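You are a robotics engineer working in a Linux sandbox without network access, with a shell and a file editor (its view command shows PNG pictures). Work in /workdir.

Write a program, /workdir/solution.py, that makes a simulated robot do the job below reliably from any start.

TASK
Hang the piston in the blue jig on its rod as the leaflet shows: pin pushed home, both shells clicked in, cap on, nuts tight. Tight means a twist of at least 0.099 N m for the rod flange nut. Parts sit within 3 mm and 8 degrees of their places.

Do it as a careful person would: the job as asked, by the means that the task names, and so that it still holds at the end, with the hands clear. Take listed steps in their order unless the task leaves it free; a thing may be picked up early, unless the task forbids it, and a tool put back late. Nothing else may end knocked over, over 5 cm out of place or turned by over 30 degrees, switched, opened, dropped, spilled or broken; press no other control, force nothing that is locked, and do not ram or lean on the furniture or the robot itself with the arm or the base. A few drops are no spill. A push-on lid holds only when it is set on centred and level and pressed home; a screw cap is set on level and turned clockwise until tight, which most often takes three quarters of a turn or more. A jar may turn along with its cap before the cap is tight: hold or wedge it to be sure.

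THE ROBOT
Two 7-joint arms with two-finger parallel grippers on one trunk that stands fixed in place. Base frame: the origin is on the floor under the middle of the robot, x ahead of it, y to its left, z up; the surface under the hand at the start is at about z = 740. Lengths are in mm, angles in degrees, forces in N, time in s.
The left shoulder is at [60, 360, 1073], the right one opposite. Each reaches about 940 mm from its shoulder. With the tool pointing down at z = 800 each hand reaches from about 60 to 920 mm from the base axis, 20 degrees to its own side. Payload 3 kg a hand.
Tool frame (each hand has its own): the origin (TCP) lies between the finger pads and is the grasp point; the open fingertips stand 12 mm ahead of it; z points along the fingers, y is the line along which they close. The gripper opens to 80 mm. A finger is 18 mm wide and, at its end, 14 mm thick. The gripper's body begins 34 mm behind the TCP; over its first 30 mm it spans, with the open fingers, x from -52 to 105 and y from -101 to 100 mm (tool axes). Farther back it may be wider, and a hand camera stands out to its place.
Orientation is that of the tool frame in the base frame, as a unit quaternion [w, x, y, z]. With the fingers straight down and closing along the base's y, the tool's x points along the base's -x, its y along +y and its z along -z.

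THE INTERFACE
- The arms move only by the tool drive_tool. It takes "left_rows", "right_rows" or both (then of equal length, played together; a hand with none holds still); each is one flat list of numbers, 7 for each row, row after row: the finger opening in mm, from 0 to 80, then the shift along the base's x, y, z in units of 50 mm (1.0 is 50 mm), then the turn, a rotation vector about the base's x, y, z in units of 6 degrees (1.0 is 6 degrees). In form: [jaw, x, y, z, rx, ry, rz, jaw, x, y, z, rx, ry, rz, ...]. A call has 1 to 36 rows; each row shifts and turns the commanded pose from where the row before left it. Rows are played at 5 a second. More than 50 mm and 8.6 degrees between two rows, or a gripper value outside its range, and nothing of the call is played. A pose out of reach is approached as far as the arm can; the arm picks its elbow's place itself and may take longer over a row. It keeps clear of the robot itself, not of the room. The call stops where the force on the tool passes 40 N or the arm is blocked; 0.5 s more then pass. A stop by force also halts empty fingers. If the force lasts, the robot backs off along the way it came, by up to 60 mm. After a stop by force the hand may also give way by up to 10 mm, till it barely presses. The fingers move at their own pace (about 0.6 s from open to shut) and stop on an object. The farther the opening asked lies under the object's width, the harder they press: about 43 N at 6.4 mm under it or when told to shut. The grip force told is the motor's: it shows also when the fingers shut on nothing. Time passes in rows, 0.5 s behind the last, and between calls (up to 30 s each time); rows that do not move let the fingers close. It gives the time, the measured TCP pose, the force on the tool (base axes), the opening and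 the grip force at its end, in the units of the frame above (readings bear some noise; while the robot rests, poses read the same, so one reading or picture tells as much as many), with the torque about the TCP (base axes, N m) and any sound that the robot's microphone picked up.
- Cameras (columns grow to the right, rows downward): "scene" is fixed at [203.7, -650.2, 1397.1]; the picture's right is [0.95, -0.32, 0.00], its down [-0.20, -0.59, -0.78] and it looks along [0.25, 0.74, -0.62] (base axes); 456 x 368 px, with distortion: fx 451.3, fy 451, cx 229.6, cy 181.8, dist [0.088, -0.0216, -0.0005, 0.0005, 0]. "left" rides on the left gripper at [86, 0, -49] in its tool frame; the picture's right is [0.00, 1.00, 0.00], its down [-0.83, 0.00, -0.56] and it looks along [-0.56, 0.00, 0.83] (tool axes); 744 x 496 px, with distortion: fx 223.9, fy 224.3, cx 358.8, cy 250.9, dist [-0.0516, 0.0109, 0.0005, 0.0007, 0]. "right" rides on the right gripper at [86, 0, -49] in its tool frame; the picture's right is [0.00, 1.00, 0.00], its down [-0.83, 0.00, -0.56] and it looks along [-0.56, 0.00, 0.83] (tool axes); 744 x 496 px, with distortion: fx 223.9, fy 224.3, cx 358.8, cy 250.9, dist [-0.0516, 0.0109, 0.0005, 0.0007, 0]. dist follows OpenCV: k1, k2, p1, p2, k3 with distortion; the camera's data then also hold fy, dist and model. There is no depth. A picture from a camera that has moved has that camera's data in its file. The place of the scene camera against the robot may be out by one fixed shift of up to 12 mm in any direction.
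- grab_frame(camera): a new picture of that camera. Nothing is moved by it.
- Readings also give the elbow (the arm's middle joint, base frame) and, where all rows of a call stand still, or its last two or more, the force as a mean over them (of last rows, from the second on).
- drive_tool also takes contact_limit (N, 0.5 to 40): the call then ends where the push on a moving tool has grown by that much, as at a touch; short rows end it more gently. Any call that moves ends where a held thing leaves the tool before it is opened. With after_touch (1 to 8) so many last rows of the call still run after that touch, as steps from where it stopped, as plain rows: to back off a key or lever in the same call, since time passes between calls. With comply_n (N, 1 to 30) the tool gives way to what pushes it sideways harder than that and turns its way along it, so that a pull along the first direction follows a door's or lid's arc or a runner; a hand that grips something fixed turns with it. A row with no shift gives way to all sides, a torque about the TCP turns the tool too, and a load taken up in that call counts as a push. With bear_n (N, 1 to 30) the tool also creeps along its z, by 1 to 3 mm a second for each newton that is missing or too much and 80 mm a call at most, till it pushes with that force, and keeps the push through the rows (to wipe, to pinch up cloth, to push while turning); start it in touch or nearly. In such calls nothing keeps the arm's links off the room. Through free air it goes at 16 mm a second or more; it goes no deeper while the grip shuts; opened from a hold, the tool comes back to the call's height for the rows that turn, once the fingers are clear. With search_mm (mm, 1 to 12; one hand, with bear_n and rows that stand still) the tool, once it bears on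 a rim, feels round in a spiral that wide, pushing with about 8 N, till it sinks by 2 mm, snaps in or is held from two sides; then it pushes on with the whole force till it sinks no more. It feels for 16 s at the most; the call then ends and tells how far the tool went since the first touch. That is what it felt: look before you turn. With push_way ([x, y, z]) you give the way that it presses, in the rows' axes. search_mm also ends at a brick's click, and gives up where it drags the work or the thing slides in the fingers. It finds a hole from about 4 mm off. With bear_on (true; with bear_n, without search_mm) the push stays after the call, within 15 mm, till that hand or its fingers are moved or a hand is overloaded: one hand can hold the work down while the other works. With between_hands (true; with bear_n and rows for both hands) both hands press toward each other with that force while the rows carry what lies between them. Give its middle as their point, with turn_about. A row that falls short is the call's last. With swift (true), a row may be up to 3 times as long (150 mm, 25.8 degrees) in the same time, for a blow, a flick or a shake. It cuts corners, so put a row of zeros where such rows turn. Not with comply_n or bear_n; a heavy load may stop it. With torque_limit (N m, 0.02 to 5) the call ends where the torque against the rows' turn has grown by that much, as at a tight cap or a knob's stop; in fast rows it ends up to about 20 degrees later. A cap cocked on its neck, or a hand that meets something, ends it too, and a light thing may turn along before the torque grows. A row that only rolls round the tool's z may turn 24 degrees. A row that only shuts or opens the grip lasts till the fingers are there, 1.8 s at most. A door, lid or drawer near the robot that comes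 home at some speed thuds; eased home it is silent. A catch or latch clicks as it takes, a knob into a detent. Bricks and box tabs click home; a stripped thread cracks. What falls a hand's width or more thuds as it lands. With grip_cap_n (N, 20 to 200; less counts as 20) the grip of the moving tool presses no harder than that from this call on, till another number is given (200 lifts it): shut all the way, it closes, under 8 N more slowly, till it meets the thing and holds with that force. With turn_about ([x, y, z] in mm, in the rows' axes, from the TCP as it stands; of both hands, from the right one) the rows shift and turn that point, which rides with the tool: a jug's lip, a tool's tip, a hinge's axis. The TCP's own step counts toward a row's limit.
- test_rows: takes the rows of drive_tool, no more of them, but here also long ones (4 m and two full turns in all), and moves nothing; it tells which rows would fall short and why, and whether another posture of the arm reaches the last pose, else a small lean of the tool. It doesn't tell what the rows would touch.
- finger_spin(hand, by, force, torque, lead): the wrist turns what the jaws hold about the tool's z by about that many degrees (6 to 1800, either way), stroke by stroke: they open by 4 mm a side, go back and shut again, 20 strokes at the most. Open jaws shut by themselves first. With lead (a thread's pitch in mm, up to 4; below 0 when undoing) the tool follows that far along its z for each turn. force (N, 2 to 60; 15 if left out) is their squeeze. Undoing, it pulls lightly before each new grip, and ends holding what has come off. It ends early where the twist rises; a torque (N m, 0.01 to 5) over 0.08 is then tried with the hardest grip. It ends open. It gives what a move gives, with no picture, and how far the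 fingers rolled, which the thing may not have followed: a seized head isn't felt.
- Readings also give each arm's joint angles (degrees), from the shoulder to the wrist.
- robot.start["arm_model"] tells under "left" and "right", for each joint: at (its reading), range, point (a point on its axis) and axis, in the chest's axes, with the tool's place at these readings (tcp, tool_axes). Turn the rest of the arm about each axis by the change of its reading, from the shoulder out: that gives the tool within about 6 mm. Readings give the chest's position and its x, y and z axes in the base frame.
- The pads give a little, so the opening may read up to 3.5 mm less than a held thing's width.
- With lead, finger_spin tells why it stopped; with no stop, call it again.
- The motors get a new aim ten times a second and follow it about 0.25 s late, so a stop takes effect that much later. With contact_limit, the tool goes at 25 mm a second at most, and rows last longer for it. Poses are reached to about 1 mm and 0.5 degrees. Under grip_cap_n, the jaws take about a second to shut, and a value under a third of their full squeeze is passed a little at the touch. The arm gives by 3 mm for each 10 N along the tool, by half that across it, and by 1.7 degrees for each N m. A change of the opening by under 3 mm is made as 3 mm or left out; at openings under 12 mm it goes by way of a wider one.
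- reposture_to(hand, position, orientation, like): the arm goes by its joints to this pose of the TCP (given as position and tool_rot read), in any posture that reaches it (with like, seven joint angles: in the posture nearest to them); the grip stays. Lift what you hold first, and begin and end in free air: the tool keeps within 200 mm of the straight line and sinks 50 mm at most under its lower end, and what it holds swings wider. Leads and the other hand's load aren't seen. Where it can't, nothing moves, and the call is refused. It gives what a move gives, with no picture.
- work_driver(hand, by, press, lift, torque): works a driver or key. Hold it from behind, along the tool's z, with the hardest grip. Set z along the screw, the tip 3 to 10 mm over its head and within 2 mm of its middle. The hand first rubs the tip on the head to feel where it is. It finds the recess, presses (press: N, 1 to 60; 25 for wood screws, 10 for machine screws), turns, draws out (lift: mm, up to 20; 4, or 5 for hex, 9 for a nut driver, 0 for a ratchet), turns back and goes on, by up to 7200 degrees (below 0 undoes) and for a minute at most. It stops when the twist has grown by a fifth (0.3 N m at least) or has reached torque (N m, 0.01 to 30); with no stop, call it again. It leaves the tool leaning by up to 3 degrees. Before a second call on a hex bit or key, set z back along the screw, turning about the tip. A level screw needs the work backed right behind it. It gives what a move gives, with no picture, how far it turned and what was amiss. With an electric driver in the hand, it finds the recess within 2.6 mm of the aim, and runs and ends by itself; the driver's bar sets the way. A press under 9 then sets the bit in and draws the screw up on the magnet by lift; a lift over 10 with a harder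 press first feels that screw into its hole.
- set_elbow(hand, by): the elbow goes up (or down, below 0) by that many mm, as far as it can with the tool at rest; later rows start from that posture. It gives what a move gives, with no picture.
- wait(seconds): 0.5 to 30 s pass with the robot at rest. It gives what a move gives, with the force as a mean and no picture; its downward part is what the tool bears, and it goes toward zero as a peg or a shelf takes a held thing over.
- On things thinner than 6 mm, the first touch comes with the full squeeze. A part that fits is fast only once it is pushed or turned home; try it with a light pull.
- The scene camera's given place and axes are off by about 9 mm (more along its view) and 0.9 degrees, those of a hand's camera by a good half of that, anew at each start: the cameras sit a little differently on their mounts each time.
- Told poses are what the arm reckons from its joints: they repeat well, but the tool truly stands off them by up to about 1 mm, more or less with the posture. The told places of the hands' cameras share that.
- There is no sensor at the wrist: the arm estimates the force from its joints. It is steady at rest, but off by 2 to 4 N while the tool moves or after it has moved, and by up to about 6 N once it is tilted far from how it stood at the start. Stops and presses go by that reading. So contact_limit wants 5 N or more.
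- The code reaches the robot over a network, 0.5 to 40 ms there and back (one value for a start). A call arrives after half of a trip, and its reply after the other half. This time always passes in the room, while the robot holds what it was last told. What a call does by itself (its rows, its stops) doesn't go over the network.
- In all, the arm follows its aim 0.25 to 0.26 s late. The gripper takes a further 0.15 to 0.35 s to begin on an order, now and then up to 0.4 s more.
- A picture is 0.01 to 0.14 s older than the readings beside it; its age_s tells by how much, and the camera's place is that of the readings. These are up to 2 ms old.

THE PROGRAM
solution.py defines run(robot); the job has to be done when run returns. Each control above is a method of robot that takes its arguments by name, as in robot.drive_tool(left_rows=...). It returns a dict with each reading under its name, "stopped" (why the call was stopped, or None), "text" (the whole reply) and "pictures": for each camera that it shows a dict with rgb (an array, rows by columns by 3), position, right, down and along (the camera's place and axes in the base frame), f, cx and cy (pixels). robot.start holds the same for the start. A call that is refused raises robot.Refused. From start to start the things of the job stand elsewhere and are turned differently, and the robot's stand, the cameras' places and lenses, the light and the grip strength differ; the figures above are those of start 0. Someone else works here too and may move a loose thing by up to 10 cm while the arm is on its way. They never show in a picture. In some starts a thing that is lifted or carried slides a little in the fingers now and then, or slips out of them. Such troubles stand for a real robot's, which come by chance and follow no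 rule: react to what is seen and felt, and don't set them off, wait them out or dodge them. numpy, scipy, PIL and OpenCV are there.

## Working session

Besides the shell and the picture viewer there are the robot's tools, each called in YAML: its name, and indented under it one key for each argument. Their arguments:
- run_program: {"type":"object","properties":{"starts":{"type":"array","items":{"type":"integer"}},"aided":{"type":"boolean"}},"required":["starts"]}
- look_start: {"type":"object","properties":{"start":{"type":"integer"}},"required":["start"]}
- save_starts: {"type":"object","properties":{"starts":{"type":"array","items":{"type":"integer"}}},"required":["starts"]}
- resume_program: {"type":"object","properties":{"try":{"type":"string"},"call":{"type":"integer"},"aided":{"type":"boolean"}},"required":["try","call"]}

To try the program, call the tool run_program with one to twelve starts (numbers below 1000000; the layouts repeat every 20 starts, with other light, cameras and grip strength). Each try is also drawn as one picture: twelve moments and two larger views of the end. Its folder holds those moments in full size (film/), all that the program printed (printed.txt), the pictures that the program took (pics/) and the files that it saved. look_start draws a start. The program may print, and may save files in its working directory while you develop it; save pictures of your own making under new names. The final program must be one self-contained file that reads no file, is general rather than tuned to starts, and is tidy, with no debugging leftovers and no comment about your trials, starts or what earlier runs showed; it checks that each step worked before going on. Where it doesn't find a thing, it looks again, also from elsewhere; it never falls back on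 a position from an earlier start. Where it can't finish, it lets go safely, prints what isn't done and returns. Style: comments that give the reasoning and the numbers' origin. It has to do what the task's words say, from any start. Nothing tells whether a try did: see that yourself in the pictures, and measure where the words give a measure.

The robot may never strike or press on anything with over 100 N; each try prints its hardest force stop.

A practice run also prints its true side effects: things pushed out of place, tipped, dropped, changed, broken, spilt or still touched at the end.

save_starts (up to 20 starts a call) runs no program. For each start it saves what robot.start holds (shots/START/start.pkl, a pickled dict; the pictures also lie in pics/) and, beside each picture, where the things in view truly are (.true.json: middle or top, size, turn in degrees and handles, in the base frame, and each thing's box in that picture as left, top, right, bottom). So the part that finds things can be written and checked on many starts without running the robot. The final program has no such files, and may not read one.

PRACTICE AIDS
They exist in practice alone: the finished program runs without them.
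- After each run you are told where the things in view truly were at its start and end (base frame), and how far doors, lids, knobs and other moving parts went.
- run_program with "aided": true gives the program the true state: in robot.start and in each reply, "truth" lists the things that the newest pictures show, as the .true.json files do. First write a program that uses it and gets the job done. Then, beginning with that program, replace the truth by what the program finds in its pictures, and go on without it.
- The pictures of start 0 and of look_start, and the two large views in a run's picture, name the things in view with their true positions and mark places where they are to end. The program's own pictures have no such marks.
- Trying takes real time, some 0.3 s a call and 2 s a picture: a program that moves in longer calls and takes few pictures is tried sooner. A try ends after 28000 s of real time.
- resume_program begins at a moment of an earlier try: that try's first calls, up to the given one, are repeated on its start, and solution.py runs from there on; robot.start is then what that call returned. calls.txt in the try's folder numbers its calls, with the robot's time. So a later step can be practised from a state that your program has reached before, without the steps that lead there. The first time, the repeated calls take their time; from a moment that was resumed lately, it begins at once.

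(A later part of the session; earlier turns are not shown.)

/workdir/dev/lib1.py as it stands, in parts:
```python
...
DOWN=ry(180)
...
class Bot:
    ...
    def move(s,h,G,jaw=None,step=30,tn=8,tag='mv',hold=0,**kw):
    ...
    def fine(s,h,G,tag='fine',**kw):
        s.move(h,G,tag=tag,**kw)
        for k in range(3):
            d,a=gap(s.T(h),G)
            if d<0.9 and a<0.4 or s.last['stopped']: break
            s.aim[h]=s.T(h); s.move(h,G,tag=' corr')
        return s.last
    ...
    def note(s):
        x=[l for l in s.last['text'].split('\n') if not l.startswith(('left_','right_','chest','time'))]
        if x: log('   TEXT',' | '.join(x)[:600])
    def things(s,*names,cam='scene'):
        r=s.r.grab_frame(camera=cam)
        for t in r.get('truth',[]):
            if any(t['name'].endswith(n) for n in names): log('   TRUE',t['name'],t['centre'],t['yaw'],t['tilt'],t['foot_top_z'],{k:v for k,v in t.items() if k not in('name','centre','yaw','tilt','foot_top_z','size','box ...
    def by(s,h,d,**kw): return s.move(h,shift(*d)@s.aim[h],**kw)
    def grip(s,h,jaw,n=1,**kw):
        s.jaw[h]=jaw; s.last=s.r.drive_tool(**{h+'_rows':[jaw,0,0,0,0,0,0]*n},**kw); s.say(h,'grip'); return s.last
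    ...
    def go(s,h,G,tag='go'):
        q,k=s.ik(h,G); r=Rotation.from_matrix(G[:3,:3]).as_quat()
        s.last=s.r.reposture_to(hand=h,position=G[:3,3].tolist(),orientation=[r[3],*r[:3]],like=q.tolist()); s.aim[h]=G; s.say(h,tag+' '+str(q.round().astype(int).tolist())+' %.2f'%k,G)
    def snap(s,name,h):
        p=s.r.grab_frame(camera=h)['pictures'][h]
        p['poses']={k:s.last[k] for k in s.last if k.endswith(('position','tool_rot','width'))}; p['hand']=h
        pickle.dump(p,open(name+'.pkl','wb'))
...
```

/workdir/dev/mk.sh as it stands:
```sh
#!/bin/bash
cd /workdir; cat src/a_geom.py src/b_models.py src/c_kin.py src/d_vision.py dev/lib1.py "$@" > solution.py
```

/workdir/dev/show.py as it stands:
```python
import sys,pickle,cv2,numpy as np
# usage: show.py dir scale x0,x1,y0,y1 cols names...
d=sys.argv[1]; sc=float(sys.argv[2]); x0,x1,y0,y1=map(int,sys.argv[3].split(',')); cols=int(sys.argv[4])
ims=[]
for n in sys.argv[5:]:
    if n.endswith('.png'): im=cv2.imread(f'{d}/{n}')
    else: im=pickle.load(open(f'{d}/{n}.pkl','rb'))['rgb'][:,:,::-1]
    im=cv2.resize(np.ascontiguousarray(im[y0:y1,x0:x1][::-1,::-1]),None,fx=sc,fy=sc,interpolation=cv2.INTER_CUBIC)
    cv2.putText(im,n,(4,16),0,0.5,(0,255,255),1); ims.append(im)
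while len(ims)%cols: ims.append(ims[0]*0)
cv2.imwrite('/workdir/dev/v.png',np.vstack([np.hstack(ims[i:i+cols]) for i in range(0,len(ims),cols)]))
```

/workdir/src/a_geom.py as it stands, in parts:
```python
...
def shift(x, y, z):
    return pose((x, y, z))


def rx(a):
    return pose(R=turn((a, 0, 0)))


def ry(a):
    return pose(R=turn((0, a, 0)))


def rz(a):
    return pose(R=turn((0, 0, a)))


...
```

resume_program:
  try: "007_start0"
  call: 36
  aided: true

```text
start 0: the program ran to its end; ended at 56 s after 20 calls; force stops 0; side effects: pr pin is still touched; picture: runs/009_start0/film.png
truly, at the start (base frame, mm): short connecting rod middle [406.0, 174.0, 751.0], turned -149.0 degrees; short wrist pin middle [614.0, -113.0, 757.0], turned -96.0 degrees; rod cap middle [593.0, 78.0, 754.0], turned -42.0 degrees; copper bearing shell middle [570.0, -300.0, 749.0], turned 143.0 degrees; silver bearing shell middle [342.0, 44.0, 749.0], turned 119.0 degrees; rod flange nut middle [326.0, -141.0, 746.0], turned -169.0 degrees; rod flange nut middle [453.0, -159.0, 746.0], turned -152.0 degrees; shell board middle [610.0, -153.0, 751.0], turned 174.0 degrees; leaflet middle [798.0, 22.0, 873.0], turned -82.0 degrees; new piston middle [500.0, 0.0, 779.0], turned -180.0 degrees; scrap tray middle [530.0, -430.0, 755.0], turned -90.0 degrees
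truly, at the end (base frame, mm): short connecting rod middle [500.0, 0.0, 851.0], turned 0.0 degrees; short wrist pin middle [483.0, 0.0, 783.0], turned -90.0 degrees; rod cap middle [593.0, 78.0, 754.0], turned -42.0 degrees; copper bearing shell middle [570.0, -300.0, 749.0], turned 143.0 degrees; silver bearing shell middle [342.0, 44.0, 749.0], turned 119.0 degrees; rod flange nut middle [326.0, -141.0, 746.0], turned -169.0 degrees; rod flange nut middle [453.0, -159.0, 746.0], turned -152.0 degrees; new piston middle [500.0, 0.0, 779.0], turned -180.0 degrees; shell board middle [612.0, -153.0, 751.0], turned 175.0 degrees; leaflet middle [798.0, 22.0, 873.0], turned -82.0 degrees; scrap tray middle [530.0, -430.0, 755.0], turned -90.0 degrees
```

```bash
cd /workdir && cut -c1-400 runs/009_start0/log.txt;  python3 dev/show.py runs/009_start0 1.6 200,540,40,420 3 p0 p1 p2 p3 p4 p5
```

```text
 mv r [586.6, -110.0, 965.7] err [0.1, 0.5, 0.7] 0.3 F [-0.8, -0.1, 0.7] M [0.03, -0.18, -0.05] w 34.2 0.1 J [12, 8, 13, 132, -44, 22, 69] t 39.1  
 mv r [586.4, -110.6, 784.5] err [-0.1, -0.1, -0.5] 0.2 F [0.8, -0.7, 2.1] M [0.09, 0.14, 0.07] w 34.2 0.0 J [23, 33, -2, 121, -84, 11, 109] t 41.0  
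 mv r [586.5, -110.7, 764.4] err [0.0, -0.2, -0.6] 0.2 F [-0.3, -0.1, 2.1] M [-0.03, 0.12, 0.14] w 34.2 0.1 J [24, 36, -3, 119, -88, 11, 114] t 42.4  
 grip r [586.5, -110.7, 764.4]  F [-0.3, -0.2, 2.1] M [-0.03, 0.12, 0.14] w 16.8 42.9 J [24, 36, -3, 119, -88, 11, 114] t 43.5  
 mv r [587.2, -110.7, 815.0] err [0.7, -0.2, 0.0] 0.2 F [0.5, 0.6, -1.0] M [-0.06, 0.09, 0.0] w 16.6 42.9 J [22, 28, 0, 124, -77, 12, 101] t 44.5  
   TRUE short wrist pin [615.0, -114.0, 807.0] -96.0 90 [798.0, 817.0] {}
 mv r [536.6, -140.9, 994.0] err [0.1, -0.4, -1.0] 0.1 F [0.7, -0.3, 0.7] M [0.01, 0.08, -0.02] w 16.6 43.1 J [15, -4, 10, 143, -36, 22, 62] t 46.5  
 mv r [362.2, -60.2, 990.1] err [0.2, -0.2, -0.9] 0.2 F [1.2, -0.2, -0.6] M [0.1, 0.14, 0.05] w 16.6 42.9 J [27, -21, 21, 159, -30, 26, 74] t 48.4  
 mv r [382.4, 0.0, 830.0] err [0.4, 0.0, -1.0] 0.3 F [-0.9, -1.7, -0.2] M [0.1, -0.17, 0.16] w 16.6 43.1 J [68, 17, -22, 142, -73, 14, 118] t 50.7  
 fine r [408.8, -0.3, 790.7] err [0.8, -0.3, -0.3] 0.2 F [-2.6, -0.8, -1.0] M [-0.08, -0.23, -0.01] w 16.6 42.7 J [83, 30, -39, 137, -68, 2, 118] t 51.6  
  corr r [407.6, 0.3, 790.3] err [-0.4, 0.3, -0.7] 0.3 F [-0.5, -0.8, -0.5] M [0.03, -0.05, 0.07] w 16.6 43.4 J [85, 31, -41, 138, -65, 2, 117] t 52.5  
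   TRUE short wrist pin [436.0, 0.0, 783.0] -90.0 90 [773.0, 792.0] {}
 mv r [454.6, 0.1, 790.4] err [-0.4, 0.1, -0.6] 0.4 F [-3.7, -0.4, 0.1] M [-0.13, -0.23, 0.09] w 16.6 43.4 J [82, 35, -41, 136, -45, -2, 96] t 56.3  
   TEXT right joints allow a turn about the tool's z of: [120.0, -330.0]
   TRUE short connecting rod [500.0, 0.0, 851.0] 0.0 0 [769.0, 933.0] {}
   TRUE short wrist pin [483.0, 0.0, 783.0] -90.0 90 [773.0, 792.0] {}
   TRUE new piston [500.0, 0.0, 779.0] -180.0 0 [752.0, 806.0] {}
```

View /workdir/dev/v.png

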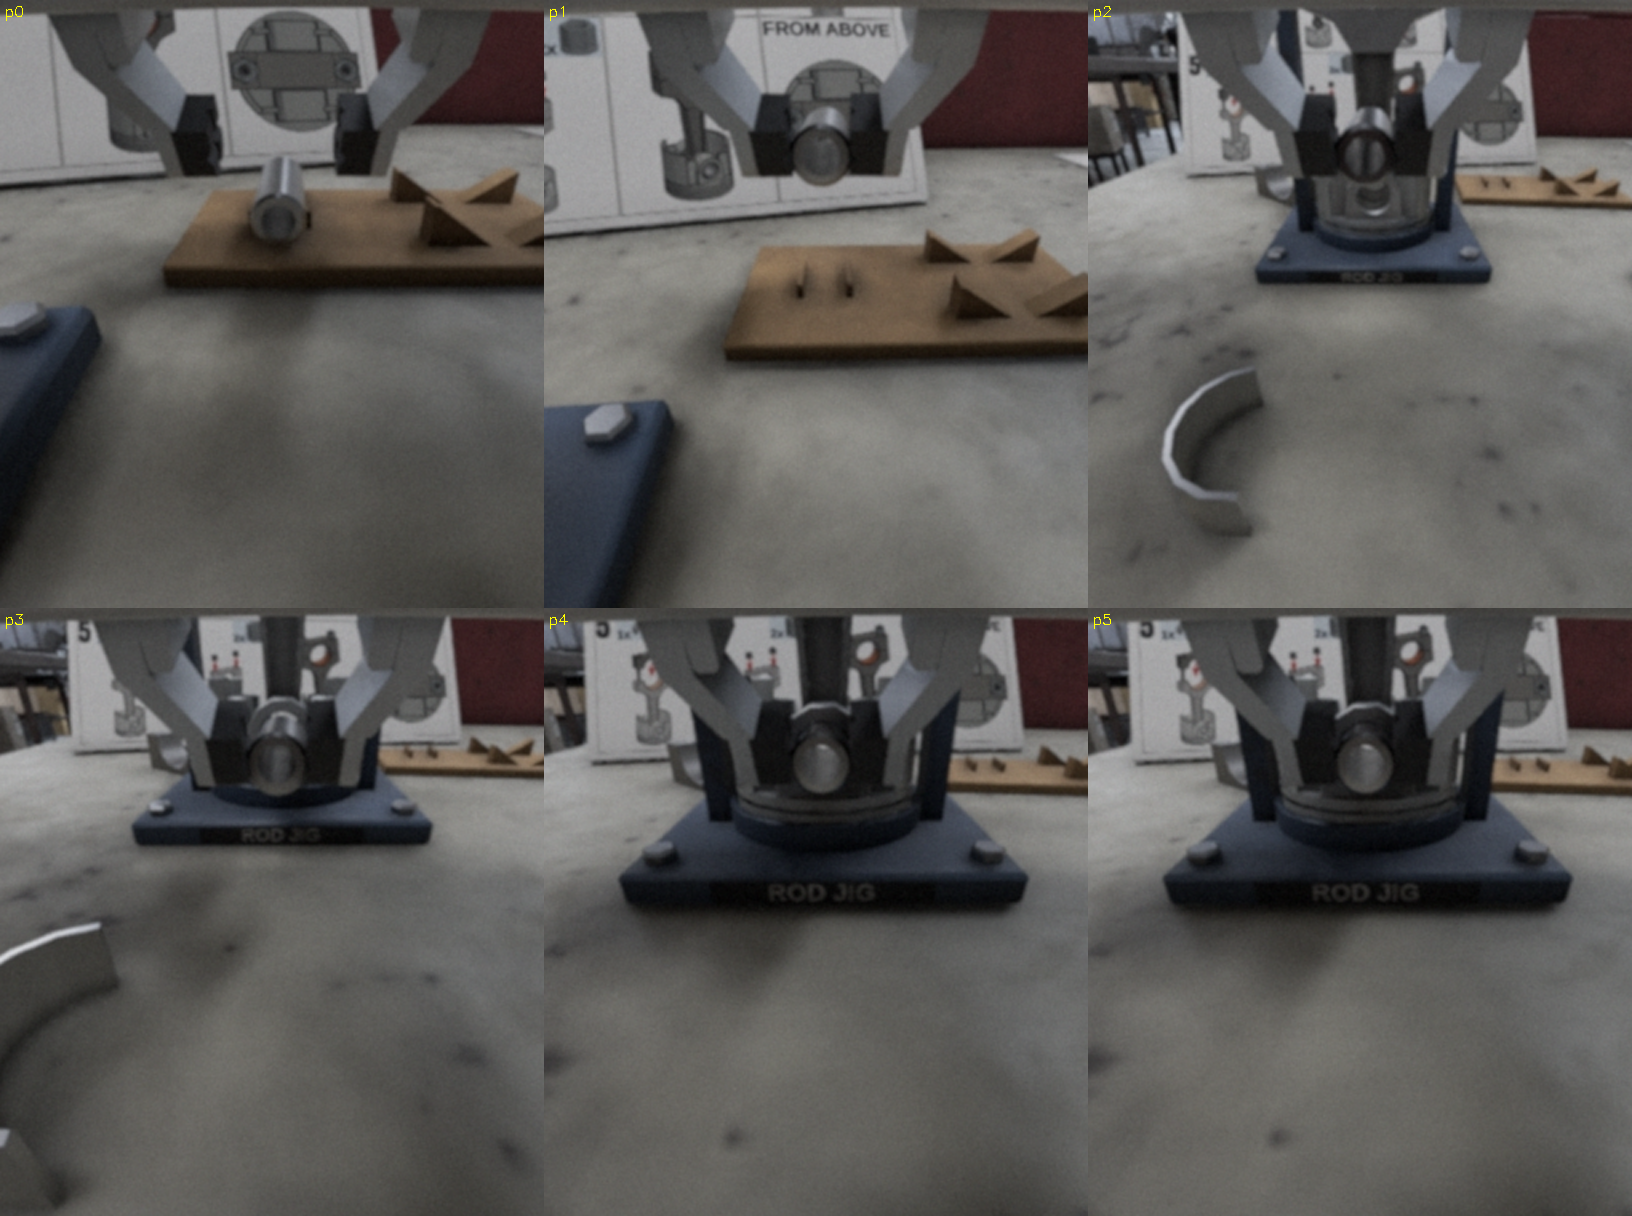

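```bash
cd /workdir && tail -2 runs/009_start0/calls.txt; cat > dev/e9.py <<'E'
J=shift(500,0,783)
def push(b):
    h='right'
    b.grip(h,28)
    b.by(h,(-30,0,0))
    b.things('pin','rod','piston',cam=h)
    b.snap('q0',h)
    b.grip(h,0)
    G=J@shift(-13.3,0,6.9)@ry(180-27)
    b.move(h,shift(-52,0,0)@G)
    b.move(h,shift(-24,0,0)@G,contact_limit=8,step=2); b.note()
    b.things('pin','rod','piston',cam=h)
    b.move(h,shift(-20,0,0)@G,contact_limit=25,step=1); b.note()
    b.things('pin','rod','piston',cam=h)
    b.snap('q1',h)
    b.by(h,(-15,0,0))
    b.things('pin','rod','piston',cam=h)
    b.snap('q2',h)
    b.grip(h,60)
    b.snap('q3',h)
    b.by(h,(-20,0,25))
    b.snap('q4',h)
def run(robot):
    b=Bot(robot); b.jaw['left']=32; b.jaw['right']=0
    push(b)
E
dev/mk.sh dev/e9.py
```

```text
55 56.4 s grab_frame
56 56.4 s grab_frame
```

resume_program:
  try: "009_start0"
  call: 56
  aided: true

```text
start 0: the program ran to its end; ended at 70 s after 18 calls; force stops 0; side effects: none; picture: runs/010_start0/film.png
truly, at the start (base frame, mm): short connecting rod middle [406.0, 174.0, 751.0], turned -149.0 degrees; short wrist pin middle [614.0, -113.0, 757.0], turned -96.0 degrees; rod cap middle [593.0, 78.0, 754.0], turned -42.0 degrees; copper bearing shell middle [570.0, -300.0, 749.0], turned 143.0 degrees; silver bearing shell middle [342.0, 44.0, 749.0], turned 119.0 degrees; rod flange nut middle [326.0, -141.0, 746.0], turned -169.0 degrees; rod flange nut middle [453.0, -159.0, 746.0], turned -152.0 degrees; shell board middle [610.0, -153.0, 751.0], turned 174.0 degrees; leaflet middle [798.0, 22.0, 873.0], turned -82.0 degrees; new piston middle [500.0, 0.0, 779.0], turned -180.0 degrees; scrap tray middle [530.0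, -430.0, 755.0], turned -90.0 degrees
truly, at the end (base frame, mm): short connecting rod middle [501.0, 0.0, 851.0], turned 0.0 degrees; short wrist pin middle [499.0, 0.0, 783.0], turned -90.0 degrees; rod cap middle [593.0, 78.0, 754.0], turned -42.0 degrees; copper bearing shell middle [570.0, -300.0, 749.0], turned 143.0 degrees; silver bearing shell middle [342.0, 44.0, 749.0], turned 119.0 degrees; rod flange nut middle [326.0, -141.0, 746.0], turned -169.0 degrees; rod flange nut middle [453.0, -159.0, 746.0], turned -152.0 degrees; new piston middle [500.0, 0.0, 779.0], turned 180.0 degrees; shell board middle [612.0, -153.0, 751.0], turned 175.0 degrees; leaflet middle [798.0, 22.0, 873.0], turned -82.0 degrees; scrap tray middle [530.0, -430.0, 755.0], turned -90.0 degrees
```

```bash
cd /workdir && cut -c1-400 runs/010_start0/log.txt;  python3 dev/show.py runs/010_start0 2 230,510,150,420 3 q0 q1 q2 q3 q4
```

```text
 grip r [453.8, 0.2, 790.7]  F [-0.4, -1.0, 0.2] M [0.04, -0.06, 0.02] w 27.6 0.0 J [82, 34, -41, 136, -45, -2, 96] t 57.3  
 mv r [424.4, 0.1, 790.0] err [-0.3, 0.3, -0.4] 0.1 F [0.0, -0.1, 0.2] M [0.06, -0.03, 0.01] w 27.6 0.1 J [89, 34, -45, 139, -45, -3, 99] t 58.1  
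   TRUE short connecting rod [501.0, 0.0, 851.0] 0.0 0 [769.0, 933.0] {}
   TRUE short wrist pin [482.0, 0.0, 783.0] -90.0 90 [773.0, 793.0] {}
   TRUE new piston [500.0, 0.0, 779.0] -180.0 0 [752.0, 806.0] {}
 grip r [424.0, 0.1, 789.9]  F [1.2, 0.2, 0.6] M [0.05, 0.08, 0.01] w 0.0 33.3 J [90, 34, -45, 139, -45, -3, 99] t 59.4  
 mv r [433.7, 0.4, 790.0] err [-1.0, 0.4, 0.1] 0.2 F [-0.3, -1.1, -0.1] M [0.13, -0.11, 0.03] w 0.0 34.1 J [87, 34, -44, 138, -45, -3, 97] t 60.1  
 mv r [457.1, 0.2, 790.6] err [-5.6, 0.2, 0.7] 0.2 F [-2.3, -1.0, 0.2] M [-0.03, -0.1, 0.06] w 0.0 33.6 J [82, 35, -40, 136, -44, -2, 94] t 63.5 stopped in row 14 (right hand): the force on the tool change 
   TEXT right joints allow a turn about the tool's z of: [120.0, -330.0] | stopped in row 14 (right hand): the force on the tool changed by as much as was asked; the commanded pose now lies on the row's line, as far along as the tool got
   TRUE short connecting rod [501.0, 0.0, 851.0] 0.0 0 [769.0, 933.0] {}
   TRUE short wrist pin [499.0, 0.0, 783.0] -90.0 90 [773.0, 793.0] {}
   TRUE new piston [500.0, 0.0, 779.0] 180.0 0 [752.0, 806.0] {}
 mv r [457.2, 0.7, 790.6] err [-9.5, 0.7, 0.7] 0.5 F [-4.5, -1.0, 2.1] M [-0.02, -0.16, 0.05] w 0.0 32.7 J [81, 34, -40, 135, -44, -1, 93] t 66.3 stopped in row 10 (right hand): the force on the tool change 
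   TEXT right joints allow a turn about the tool's z of: [120.0, -320.0] | stopped in row 10 (right hand): the force on the tool changed by as much as was asked; the commanded pose now lies on the row's line, as far along as the tool got
   TRUE short connecting rod [501.0, 0.0, 851.0] 0.0 0 [769.0, 933.0] {}
   TRUE short wrist pin [499.0, 0.0, 783.0] -90.0 90 [773.0, 793.0] {}
   TRUE new piston [500.0, 0.0, 779.0] 180.0 0 [752.0, 806.0] {}
 mv r [443.0, 0.2, 790.4] err [0.8, -0.5, -0.2] 0.2 F [1.4, -0.8, 0.9] M [0.09, 0.16, 0.03] w 0.0 33.2 J [84, 34, -42, 137, -44, -2, 95] t 67.2  
   TRUE short connecting rod [501.0, 0.0, 851.0] 0.0 0 [769.0, 933.0] {}
   TRUE short wrist pin [499.0, 0.0, 783.0] -90.0 90 [773.0, 793.0] {}
   TRUE new piston [500.0, 0.0, 779.0] 180.0 0 [752.0, 806.0] {}
 grip r [442.8, 0.2, 789.6]  F [0.2, -0.1, -0.3] M [-0.05, -0.1, 0.06] w 59.5 0.0 J [86, 35, -43, 137, -44, -2, 96] t 68.6  
 mv r [423.0, 0.2, 814.5] err [0.8, -0.5, -1.1] 0.5 F [1.2, 0.1, -1.7] M [0.04, 0.02, -0.07] w 59.5 0.2 J [91, 29, -46, 141, -45, 1, 96] t 69.5  
```

View /workdir/dev/v.png

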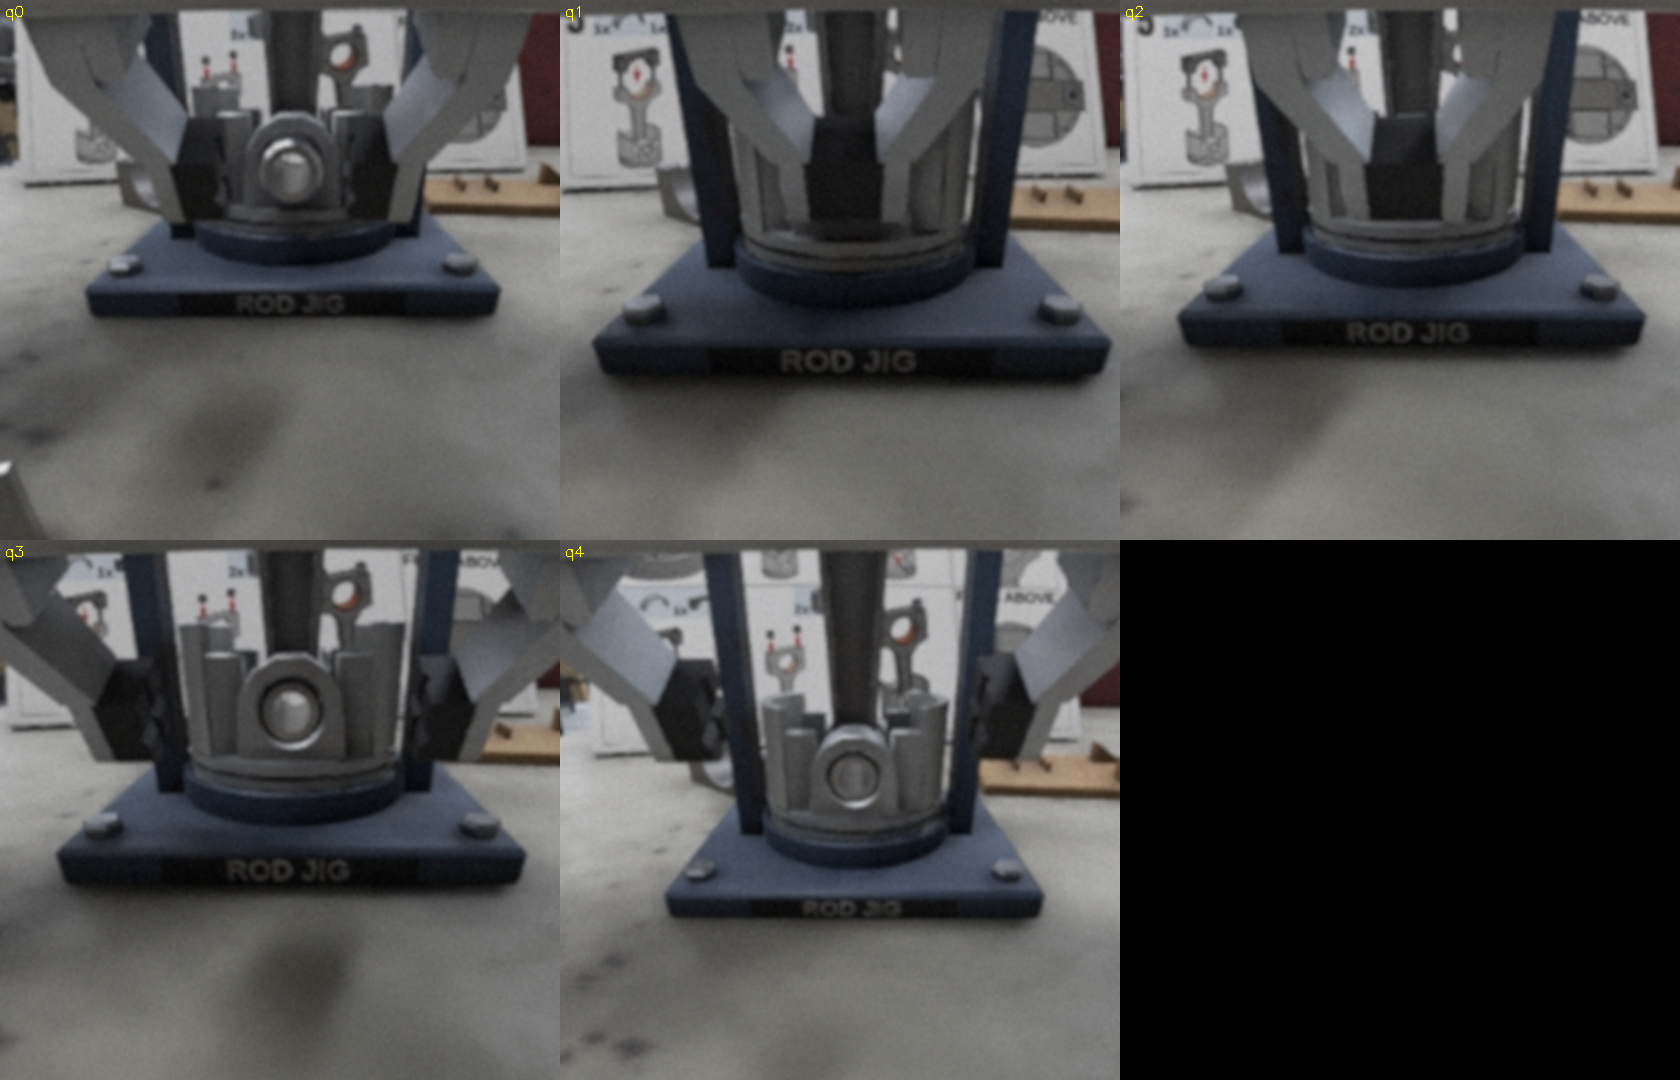

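```bash
cd /workdir && tail -1 runs/010_start0/calls.txt; cat > dev/e10.py <<'E'
J=shift(500,0,783)
def tip(b,h,S,W,name):
    # S: shell on edge (x down); W: work spot x,y,yaw
    G=shift(-10,0,-3)@ry(90)@rz(180)
    if (S@G)[0,0]>0.3: G=G@rz(180)
    b.move(h,shift(0,0,200)@S@G,jaw=58)
    b.move(h,shift(0,0,20)@S@G)
    b.snap(name+'0',h)
    b.move(h,S@G,contact_limit=8)
    b.grip(h,0)
    b.by(h,(0,0,40))
    b.snap(name+'1',h)
    S=shift(W[0],W[1],749)@rz(W[2])@ry(90)
    b.move(h,shift(0,0,40)@S@G)
    b.move(h,shift(0,0,0.5)@S@G,contact_limit=8)
    b.grip(h,54)
    G=shift(-13,0,-1)@ry(90+48)
    b.move(h,S@G)
    b.things('shell',cam=h)
    b.grip(h,0)
    b.snap(name+'2',h)
    b.by(h,(0,0,25))
    S=shift(W[0],W[1],762.5)@rz(W[2])@ry(16)
    b.move(h,shift(0,0,15)@S@G)
    b.snap(name+'3',h)
    b.things('shell',cam=h)
    b.move(h,shift(0,0,1.5)@S@G,contact_limit=6,step=3)
    b.things('shell',cam=h)
    b.grip(h,54)
    for i in range(4): b.things('shell',cam=h); b.last=b.r.wait(seconds=0.5)
    b.move(h,shift(W[0],W[1],830)@rz(W[2])@DOWN)
    b.snap(name+'4',h)
    b.things('shell',cam=h)
def run(robot):
    b=Bot(robot); b.jaw['left']=32; b.jaw['right']=60
    b.by('right',(-20,-60,120)); b.go('right',shift(450,-280,980)@DOWN)
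    tip(b,'right',shift(577.4,-310.7,749)@rz(-54.8)@ry(90),(440,-270,0),'c')
E
dev/mk.sh dev/e10.py
```

```text
74 69.6 s grab_frame
```

resume_program:
  try: "010_start0"
  call: 74
  aided: true

```text
start 0: the program ran to its end; ended at 104 s after 34 calls; force stops 0; side effects: none; picture: runs/011_start0/film.png
truly, at the start (base frame, mm): short connecting rod middle [406.0, 174.0, 751.0], turned -149.0 degrees; short wrist pin middle [614.0, -113.0, 757.0], turned -96.0 degrees; rod cap middle [593.0, 78.0, 754.0], turned -42.0 degrees; copper bearing shell middle [570.0, -300.0, 749.0], turned 143.0 degrees; silver bearing shell middle [342.0, 44.0, 749.0], turned 119.0 degrees; rod flange nut middle [326.0, -141.0, 746.0], turned -169.0 degrees; rod flange nut middle [453.0, -159.0, 746.0], turned -152.0 degrees; shell board middle [610.0, -153.0, 751.0], turned 174.0 degrees; leaflet middle [798.0, 22.0, 873.0], turned -82.0 degrees; new piston middle [500.0, 0.0, 779.0], turned -180.0 degrees; scrap tray middle [530.0, -430.0, 755.0], turned -90.0 degrees
truly, at the end (base frame, mm): short connecting rod middle [501.0, 0.0, 851.0], turned 0.0 degrees; short wrist pin middle [499.0, 0.0, 783.0], turned -90.0 degrees; rod cap middle [593.0, 78.0, 754.0], turned -42.0 degrees; copper bearing shell middle [433.0, -272.0, 751.0], turned -180.0 degrees; silver bearing shell middle [342.0, 44.0, 749.0], turned 119.0 degrees; rod flange nut middle [326.0, -141.0, 746.0], turned -169.0 degrees; rod flange nut middle [453.0, -159.0, 746.0], turned -152.0 degrees; scrap tray middle [530.0, -430.0, 755.0], turned -90.0 degrees; shell board middle [612.0, -153.0, 751.0], turned 175.0 degrees; new piston middle [500.0, 0.0, 779.0],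 turned 180.0 degrees; wear plate middle [350.0, -545.0, 743.0], turned -90.0 degrees
```

```bash
cd /workdir && cut -c1-250 runs/011_start0/log.txt;  python3 dev/show.py runs/011_start0 2 230,510,150,420 3 c0 c1 c2 c3 c4
```

```text
 mv r [403.0, -59.7, 935.1] err [0.1, 0.1, 0.6] 0.2 F [1.3, -0.5, 0.5] M [-0.03, 0.15, -0.17] w 59.5 0.0 J [101, -12, -61, 151, -68, 29, 98] t 71.1  
 go [15, -18, -3, 153, -1, 45, 13] 0.85 r [450.1, -279.7, 980.0] err [0.1, 0.3, 0.0] 0.4 F [-0.2, 0.2, 0.1] M [-0.11, -0.04, 0.07] w 59.5 0.1 J [15, -18, -3, 153, -2, 45, 13] t 74.3  
 mv r [575.9, -308.4, 958.2] err [0.2, -0.2, -0.8] 0.2 F [-1.7, 0.3, -0.7] M [-0.16, -0.27, -0.02] w 59.5 0.1 J [8, 4, -3, 132, 0, 44, 60] t 76.4  
 mv r [576.2, -308.2, 778.6] err [0.5, 0.0, -0.4] 0.2 F [-0.2, -1.7, 1.6] M [0.09, -0.08, 0.1] w 59.5 0.0 J [8, 27, -2, 132, 3, 20, 58] t 78.1  
 mv r [576.2, -308.1, 759.1] err [0.5, 0.1, 0.1] 0.2 F [0.6, -0.5, 1.3] M [-0.06, 0.07, 0.31] w 59.5 0.1 J [8, 30, -2, 131, 3, 18, 58] t 79.5  
 grip r [576.1, -308.1, 759.0]  F [0.6, -0.5, 1.3] M [-0.07, 0.08, 0.32] w 43.5 43.1 J [8, 30, -2, 131, 3, 18, 58] t 81.1  
 mv r [575.6, -308.1, 799.1] err [-0.1, 0.1, 0.1] 0.2 F [-0.3, -2.2, -1.4] M [0.26, -0.09, -0.02] w 43.5 42.7 J [8, 24, -2, 133, 3, 23, 59] t 82.1  
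 mv r [437.3, -269.7, 798.8] err [0.3, 0.3, -0.2] 0.3 F [1.0, -2.3, 0.8] M [0.29, 0.06, 0.02] w 43.5 43.1 J [2, 12, 9, 157, -8, 12, 19] t 84.0  
 mv r [437.7, -269.8, 759.4] err [0.7, 0.2, -0.1] 0.3 F [-0.4, -0.1, -0.6] M [0.0, -0.18, 0.12] w 43.5 43.1 J [7, 20, 4, 155, -12, 5, 22] t 86.1  
 grip r [436.8, -269.5, 759.3]  F [-1.4, 0.0, 0.8] M [0.05, -0.31, 0.12] w 54.5 0.0 J [7, 20, 4, 155, -12, 5, 22] t 87.1  
 mv r [439.3, -269.9, 762.4] err [0.3, 0.1, 0.4] 0.2 F [-1.6, -0.8, -1.5] M [0.01, -0.07, -0.25] w 54.5 0.1 J [-6, 36, 16, 121, -1, 71, 11] t 89.0  
   TRUE copper bearing shell [426.0, -270.0, 749.0] -162.0 90 [740.0, 758.0] {}
   TRUE silver bearing shell [342.0, 44.0, 749.0] 119.0 90 [740.0, 758.0] {}
 grip r [439.3, -269.9, 762.3]  F [-1.5, -1.0, -1.3] M [0.01, -0.08, -0.28] w 43.5 42.7 J [-6, 36, 16, 121, -1, 71, 11] t 90.7  
 mv r [438.8, -269.8, 787.4] err [-0.2, 0.2, 0.4] 0.2 F [-1.6, -0.2, -3.3] M [0.04, -0.07, -0.08] w 43.5 43.1 J [-6, 33, 16, 122, 0, 74, 11] t 91.5  
 mv r [428.4, -269.9, 780.1] err [1.2, 0.1, -0.0] 0.3 F [0.4, 0.2, 0.4] M [-0.17, -0.05, 0.0] w 43.5 43.5 J [102, 49, -60, 153, 133, 26, -75] t 95.8  
   TRUE copper bearing shell [437.0, -270.0, 764.0] -180.0 16 [751.0, 777.0] {}
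   TRUE silver bearing shell [342.0, 44.0, 749.0] 119.0 90 [740.0, 758.0] {}
 mv r [428.0, -269.0, 769.5] err [0.8, 1.0, 2.9] 0.3 F [-1.2, -1.2, 3.4] M [-0.01, 0.01, 0.18] w 43.5 43.0 J [101, 51, -58, 152, 135, 28, -75] t 97.6 stopped in row 5 (right hand): the force on the tool changed 
   TRUE copper bearing shell [437.0, -269.0, 753.0] -180.0 16 [740.0, 767.0] {}
   TRUE silver bearing shell [342.0, 44.0, 749.0] 119.0 90 [740.0, 758.0] {}
 grip r [427.6, -269.9, 769.7]  F [-0.4, 0.0, 2.7] M [-0.06, 0.1, 0.11] w 54.5 0.0 J [101, 51, -58, 152, 135, 28, -75] t 98.5  
   TRUE copper bearing shell [433.0, -272.0, 751.0] -180.0 10 [736.0, 766.0] {}
   TRUE silver bearing shell [342.0, 44.0, 749.0] 119.0 90 [740.0, 758.0] {}
   TRUE copper bearing shell [433.0, -272.0, 751.0] -180.0 11 [736.0, 766.0] {}
   TRUE silver bearing shell [342.0, 44.0, 749.0] 119.0 90 [740.0, 758.0] {}
   TRUE copper bearing shell [433.0, -272.0, 751.0] -180.0 11 [736.0, 766.0] {}
   TRUE silver bearing shell [342.0, 44.0, 749.0] 119.0 90 [740.0, 758.0] {}
   TRUE copper bearing shell [433.0, -272.0, 751.0] -180.0 11 [736.0, 766.0] {}
   TRUE silver bearing shell [342.0, 44.0, 749.0] 119.0 90 [740.0, 758.0] {}
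 mv r [439.7, -270.0, 829.9] err [-0.3, 0.0, -0.1] 0.5 F [-0.3, -0.7, 0.5] M [0.11, -0.14, -0.09] w 54.5 0.0 J [99, 31, -74, 153, 62, 34, -30] t 104.3  
   TRUE copper bearing shell [433.0, -272.0, 751.0] -180.0 11 [736.0, 766.0] {}
   TRUE silver bearing shell [342.0, 44.0, 749.0] 119.0 90 [740.0, 758.0] {}
```

View /workdir/dev/v.png

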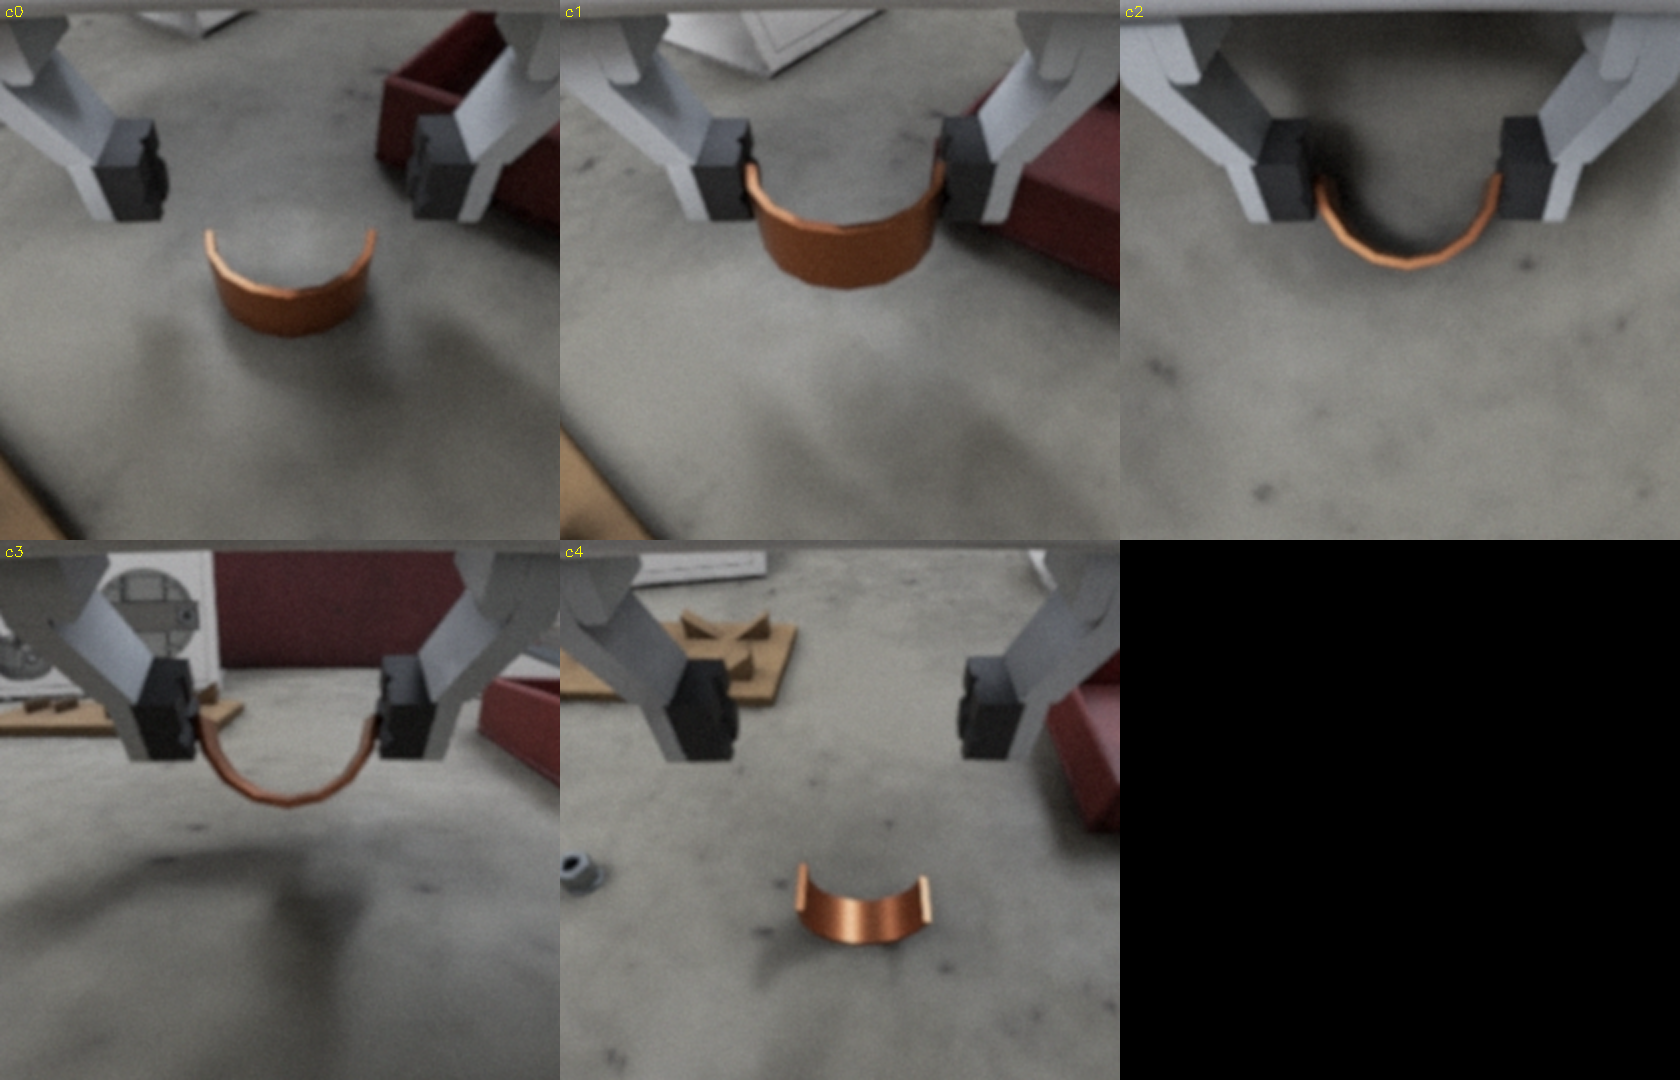

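```bash
cd /workdir && tail -1 runs/011_start0/calls.txt; cat > dev/e11.py <<'E'
J=shift(500.5,0,783)
BIG=J@shift(0,0,112)
def lay(b,h,S,D,name,side=1,flip=0):
    G=shift(0,side*21.4,8.2)@rz(90+flip)@DOWN
    b.move(h,shift(0,0,25)@S@G,jaw=34)
    b.snap(name+'0',h)
    b.move(h,S@G,contact_limit=8)
    b.things('copper bearing shell',cam=h)
    b.grip(h,0)
    b.things('copper bearing shell',cam=h)
    b.by(h,(0,0,40))
    b.snap(name+'1',h)
    b.by(h,(0,0,170))
    b.move(h,shift(0,0,90)@D@G)
    b.fine(h,shift(0,0,30)@D@G)
    b.snap(name+'2',h)
    b.things('copper bearing shell',cam=h)
    b.move(h,shift(0,0,3)@D@G,contact_limit=6,step=3)
    b.things('copper bearing shell','rod',cam=h)
    b.snap(name+'3',h)
    b.grip(h,24)
    b.things('copper bearing shell','rod',cam=h)
    b.by(h,(0,0,45))
    b.snap(name+'4',h)
    b.things('copper bearing shell','rod',cam=h)
def run(robot):
    b=Bot(robot); b.jaw['left']=32; b.jaw['right']=54; h='right'
    b.go(h,shift(440,-260,900)@rz(90)@DOWN)
    lay(b,'right',shift(433,-274.3,762.1)@rx(11),BIG,'c')
    b.by(h,(0,0,50))
    G=BIG@ry(180+45)@shift(8.75,0,-12.2)
    b.move(h,shift(0,0,80)@G,jaw=0)
    b.move(h,shift(0,0,0)@G)
    b.snap('c5',h)
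    for f in (6,12,20,30,38):
        b.move(h,shift(0,0,-30)@G,contact_limit=f,step=2); b.note()
        b.things('copper bearing shell','rod',cam=h)
    b.by(h,(0,0,30))
    b.snap('c6',h)
    b.things('copper bearing shell','rod',cam=h)
E
dev/mk.sh dev/e11.py
```

```text
108 104.3 s grab_frame
```

resume_program:
  try: "011_start0"
  call: 108
  aided: true

```text
start 0: the program ran to its end; ended at 141 s after 39 calls; force stops 0; side effects: none; picture: runs/012_start0/film.png
truly, at the start (base frame, mm): short connecting rod middle [406.0, 174.0, 751.0], turned -149.0 degrees; short wrist pin middle [614.0, -113.0, 757.0], turned -96.0 degrees; rod cap middle [593.0, 78.0, 754.0], turned -42.0 degrees; copper bearing shell middle [570.0, -300.0, 749.0], turned 143.0 degrees; silver bearing shell middle [342.0, 44.0, 749.0], turned 119.0 degrees; rod flange nut middle [326.0, -141.0, 746.0], turned -169.0 degrees; rod flange nut middle [453.0, -159.0, 746.0], turned -152.0 degrees; shell board middle [610.0, -153.0, 751.0], turned 174.0 degrees; leaflet middle [798.0, 22.0, 873.0], turned -82.0 degrees; new piston middle [500.0, 0.0, 779.0], turned -180.0 degrees; scrap tray middle [530.0, -430.0, 755.0], turned -90.0 degrees
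truly, at the end (base frame, mm): short connecting rod middle [501.0, 0.0, 851.0], turned 0.0 degrees; short wrist pin middle [499.0, 0.0, 783.0], turned -90.0 degrees; rod cap middle [593.0, 78.0, 754.0], turned -42.0 degrees; copper bearing shell middle [501.0, 0.0, 884.0], turned -180.0 degrees; silver bearing shell middle [342.0, 44.0, 749.0], turned 119.0 degrees; rod flange nut middle [326.0, -141.0, 746.0], turned -169.0 degrees; rod flange nut middle [453.0, -159.0, 746.0], turned -152.0 degrees; new piston middle [500.0, 0.0, 779.0], turned 180.0 degrees; shell board middle [612.0, -153.0, 751.0], turned 175.0 degrees; leaflet middle [798.0, 22.0, 873.0], turned -82.0 degrees
```

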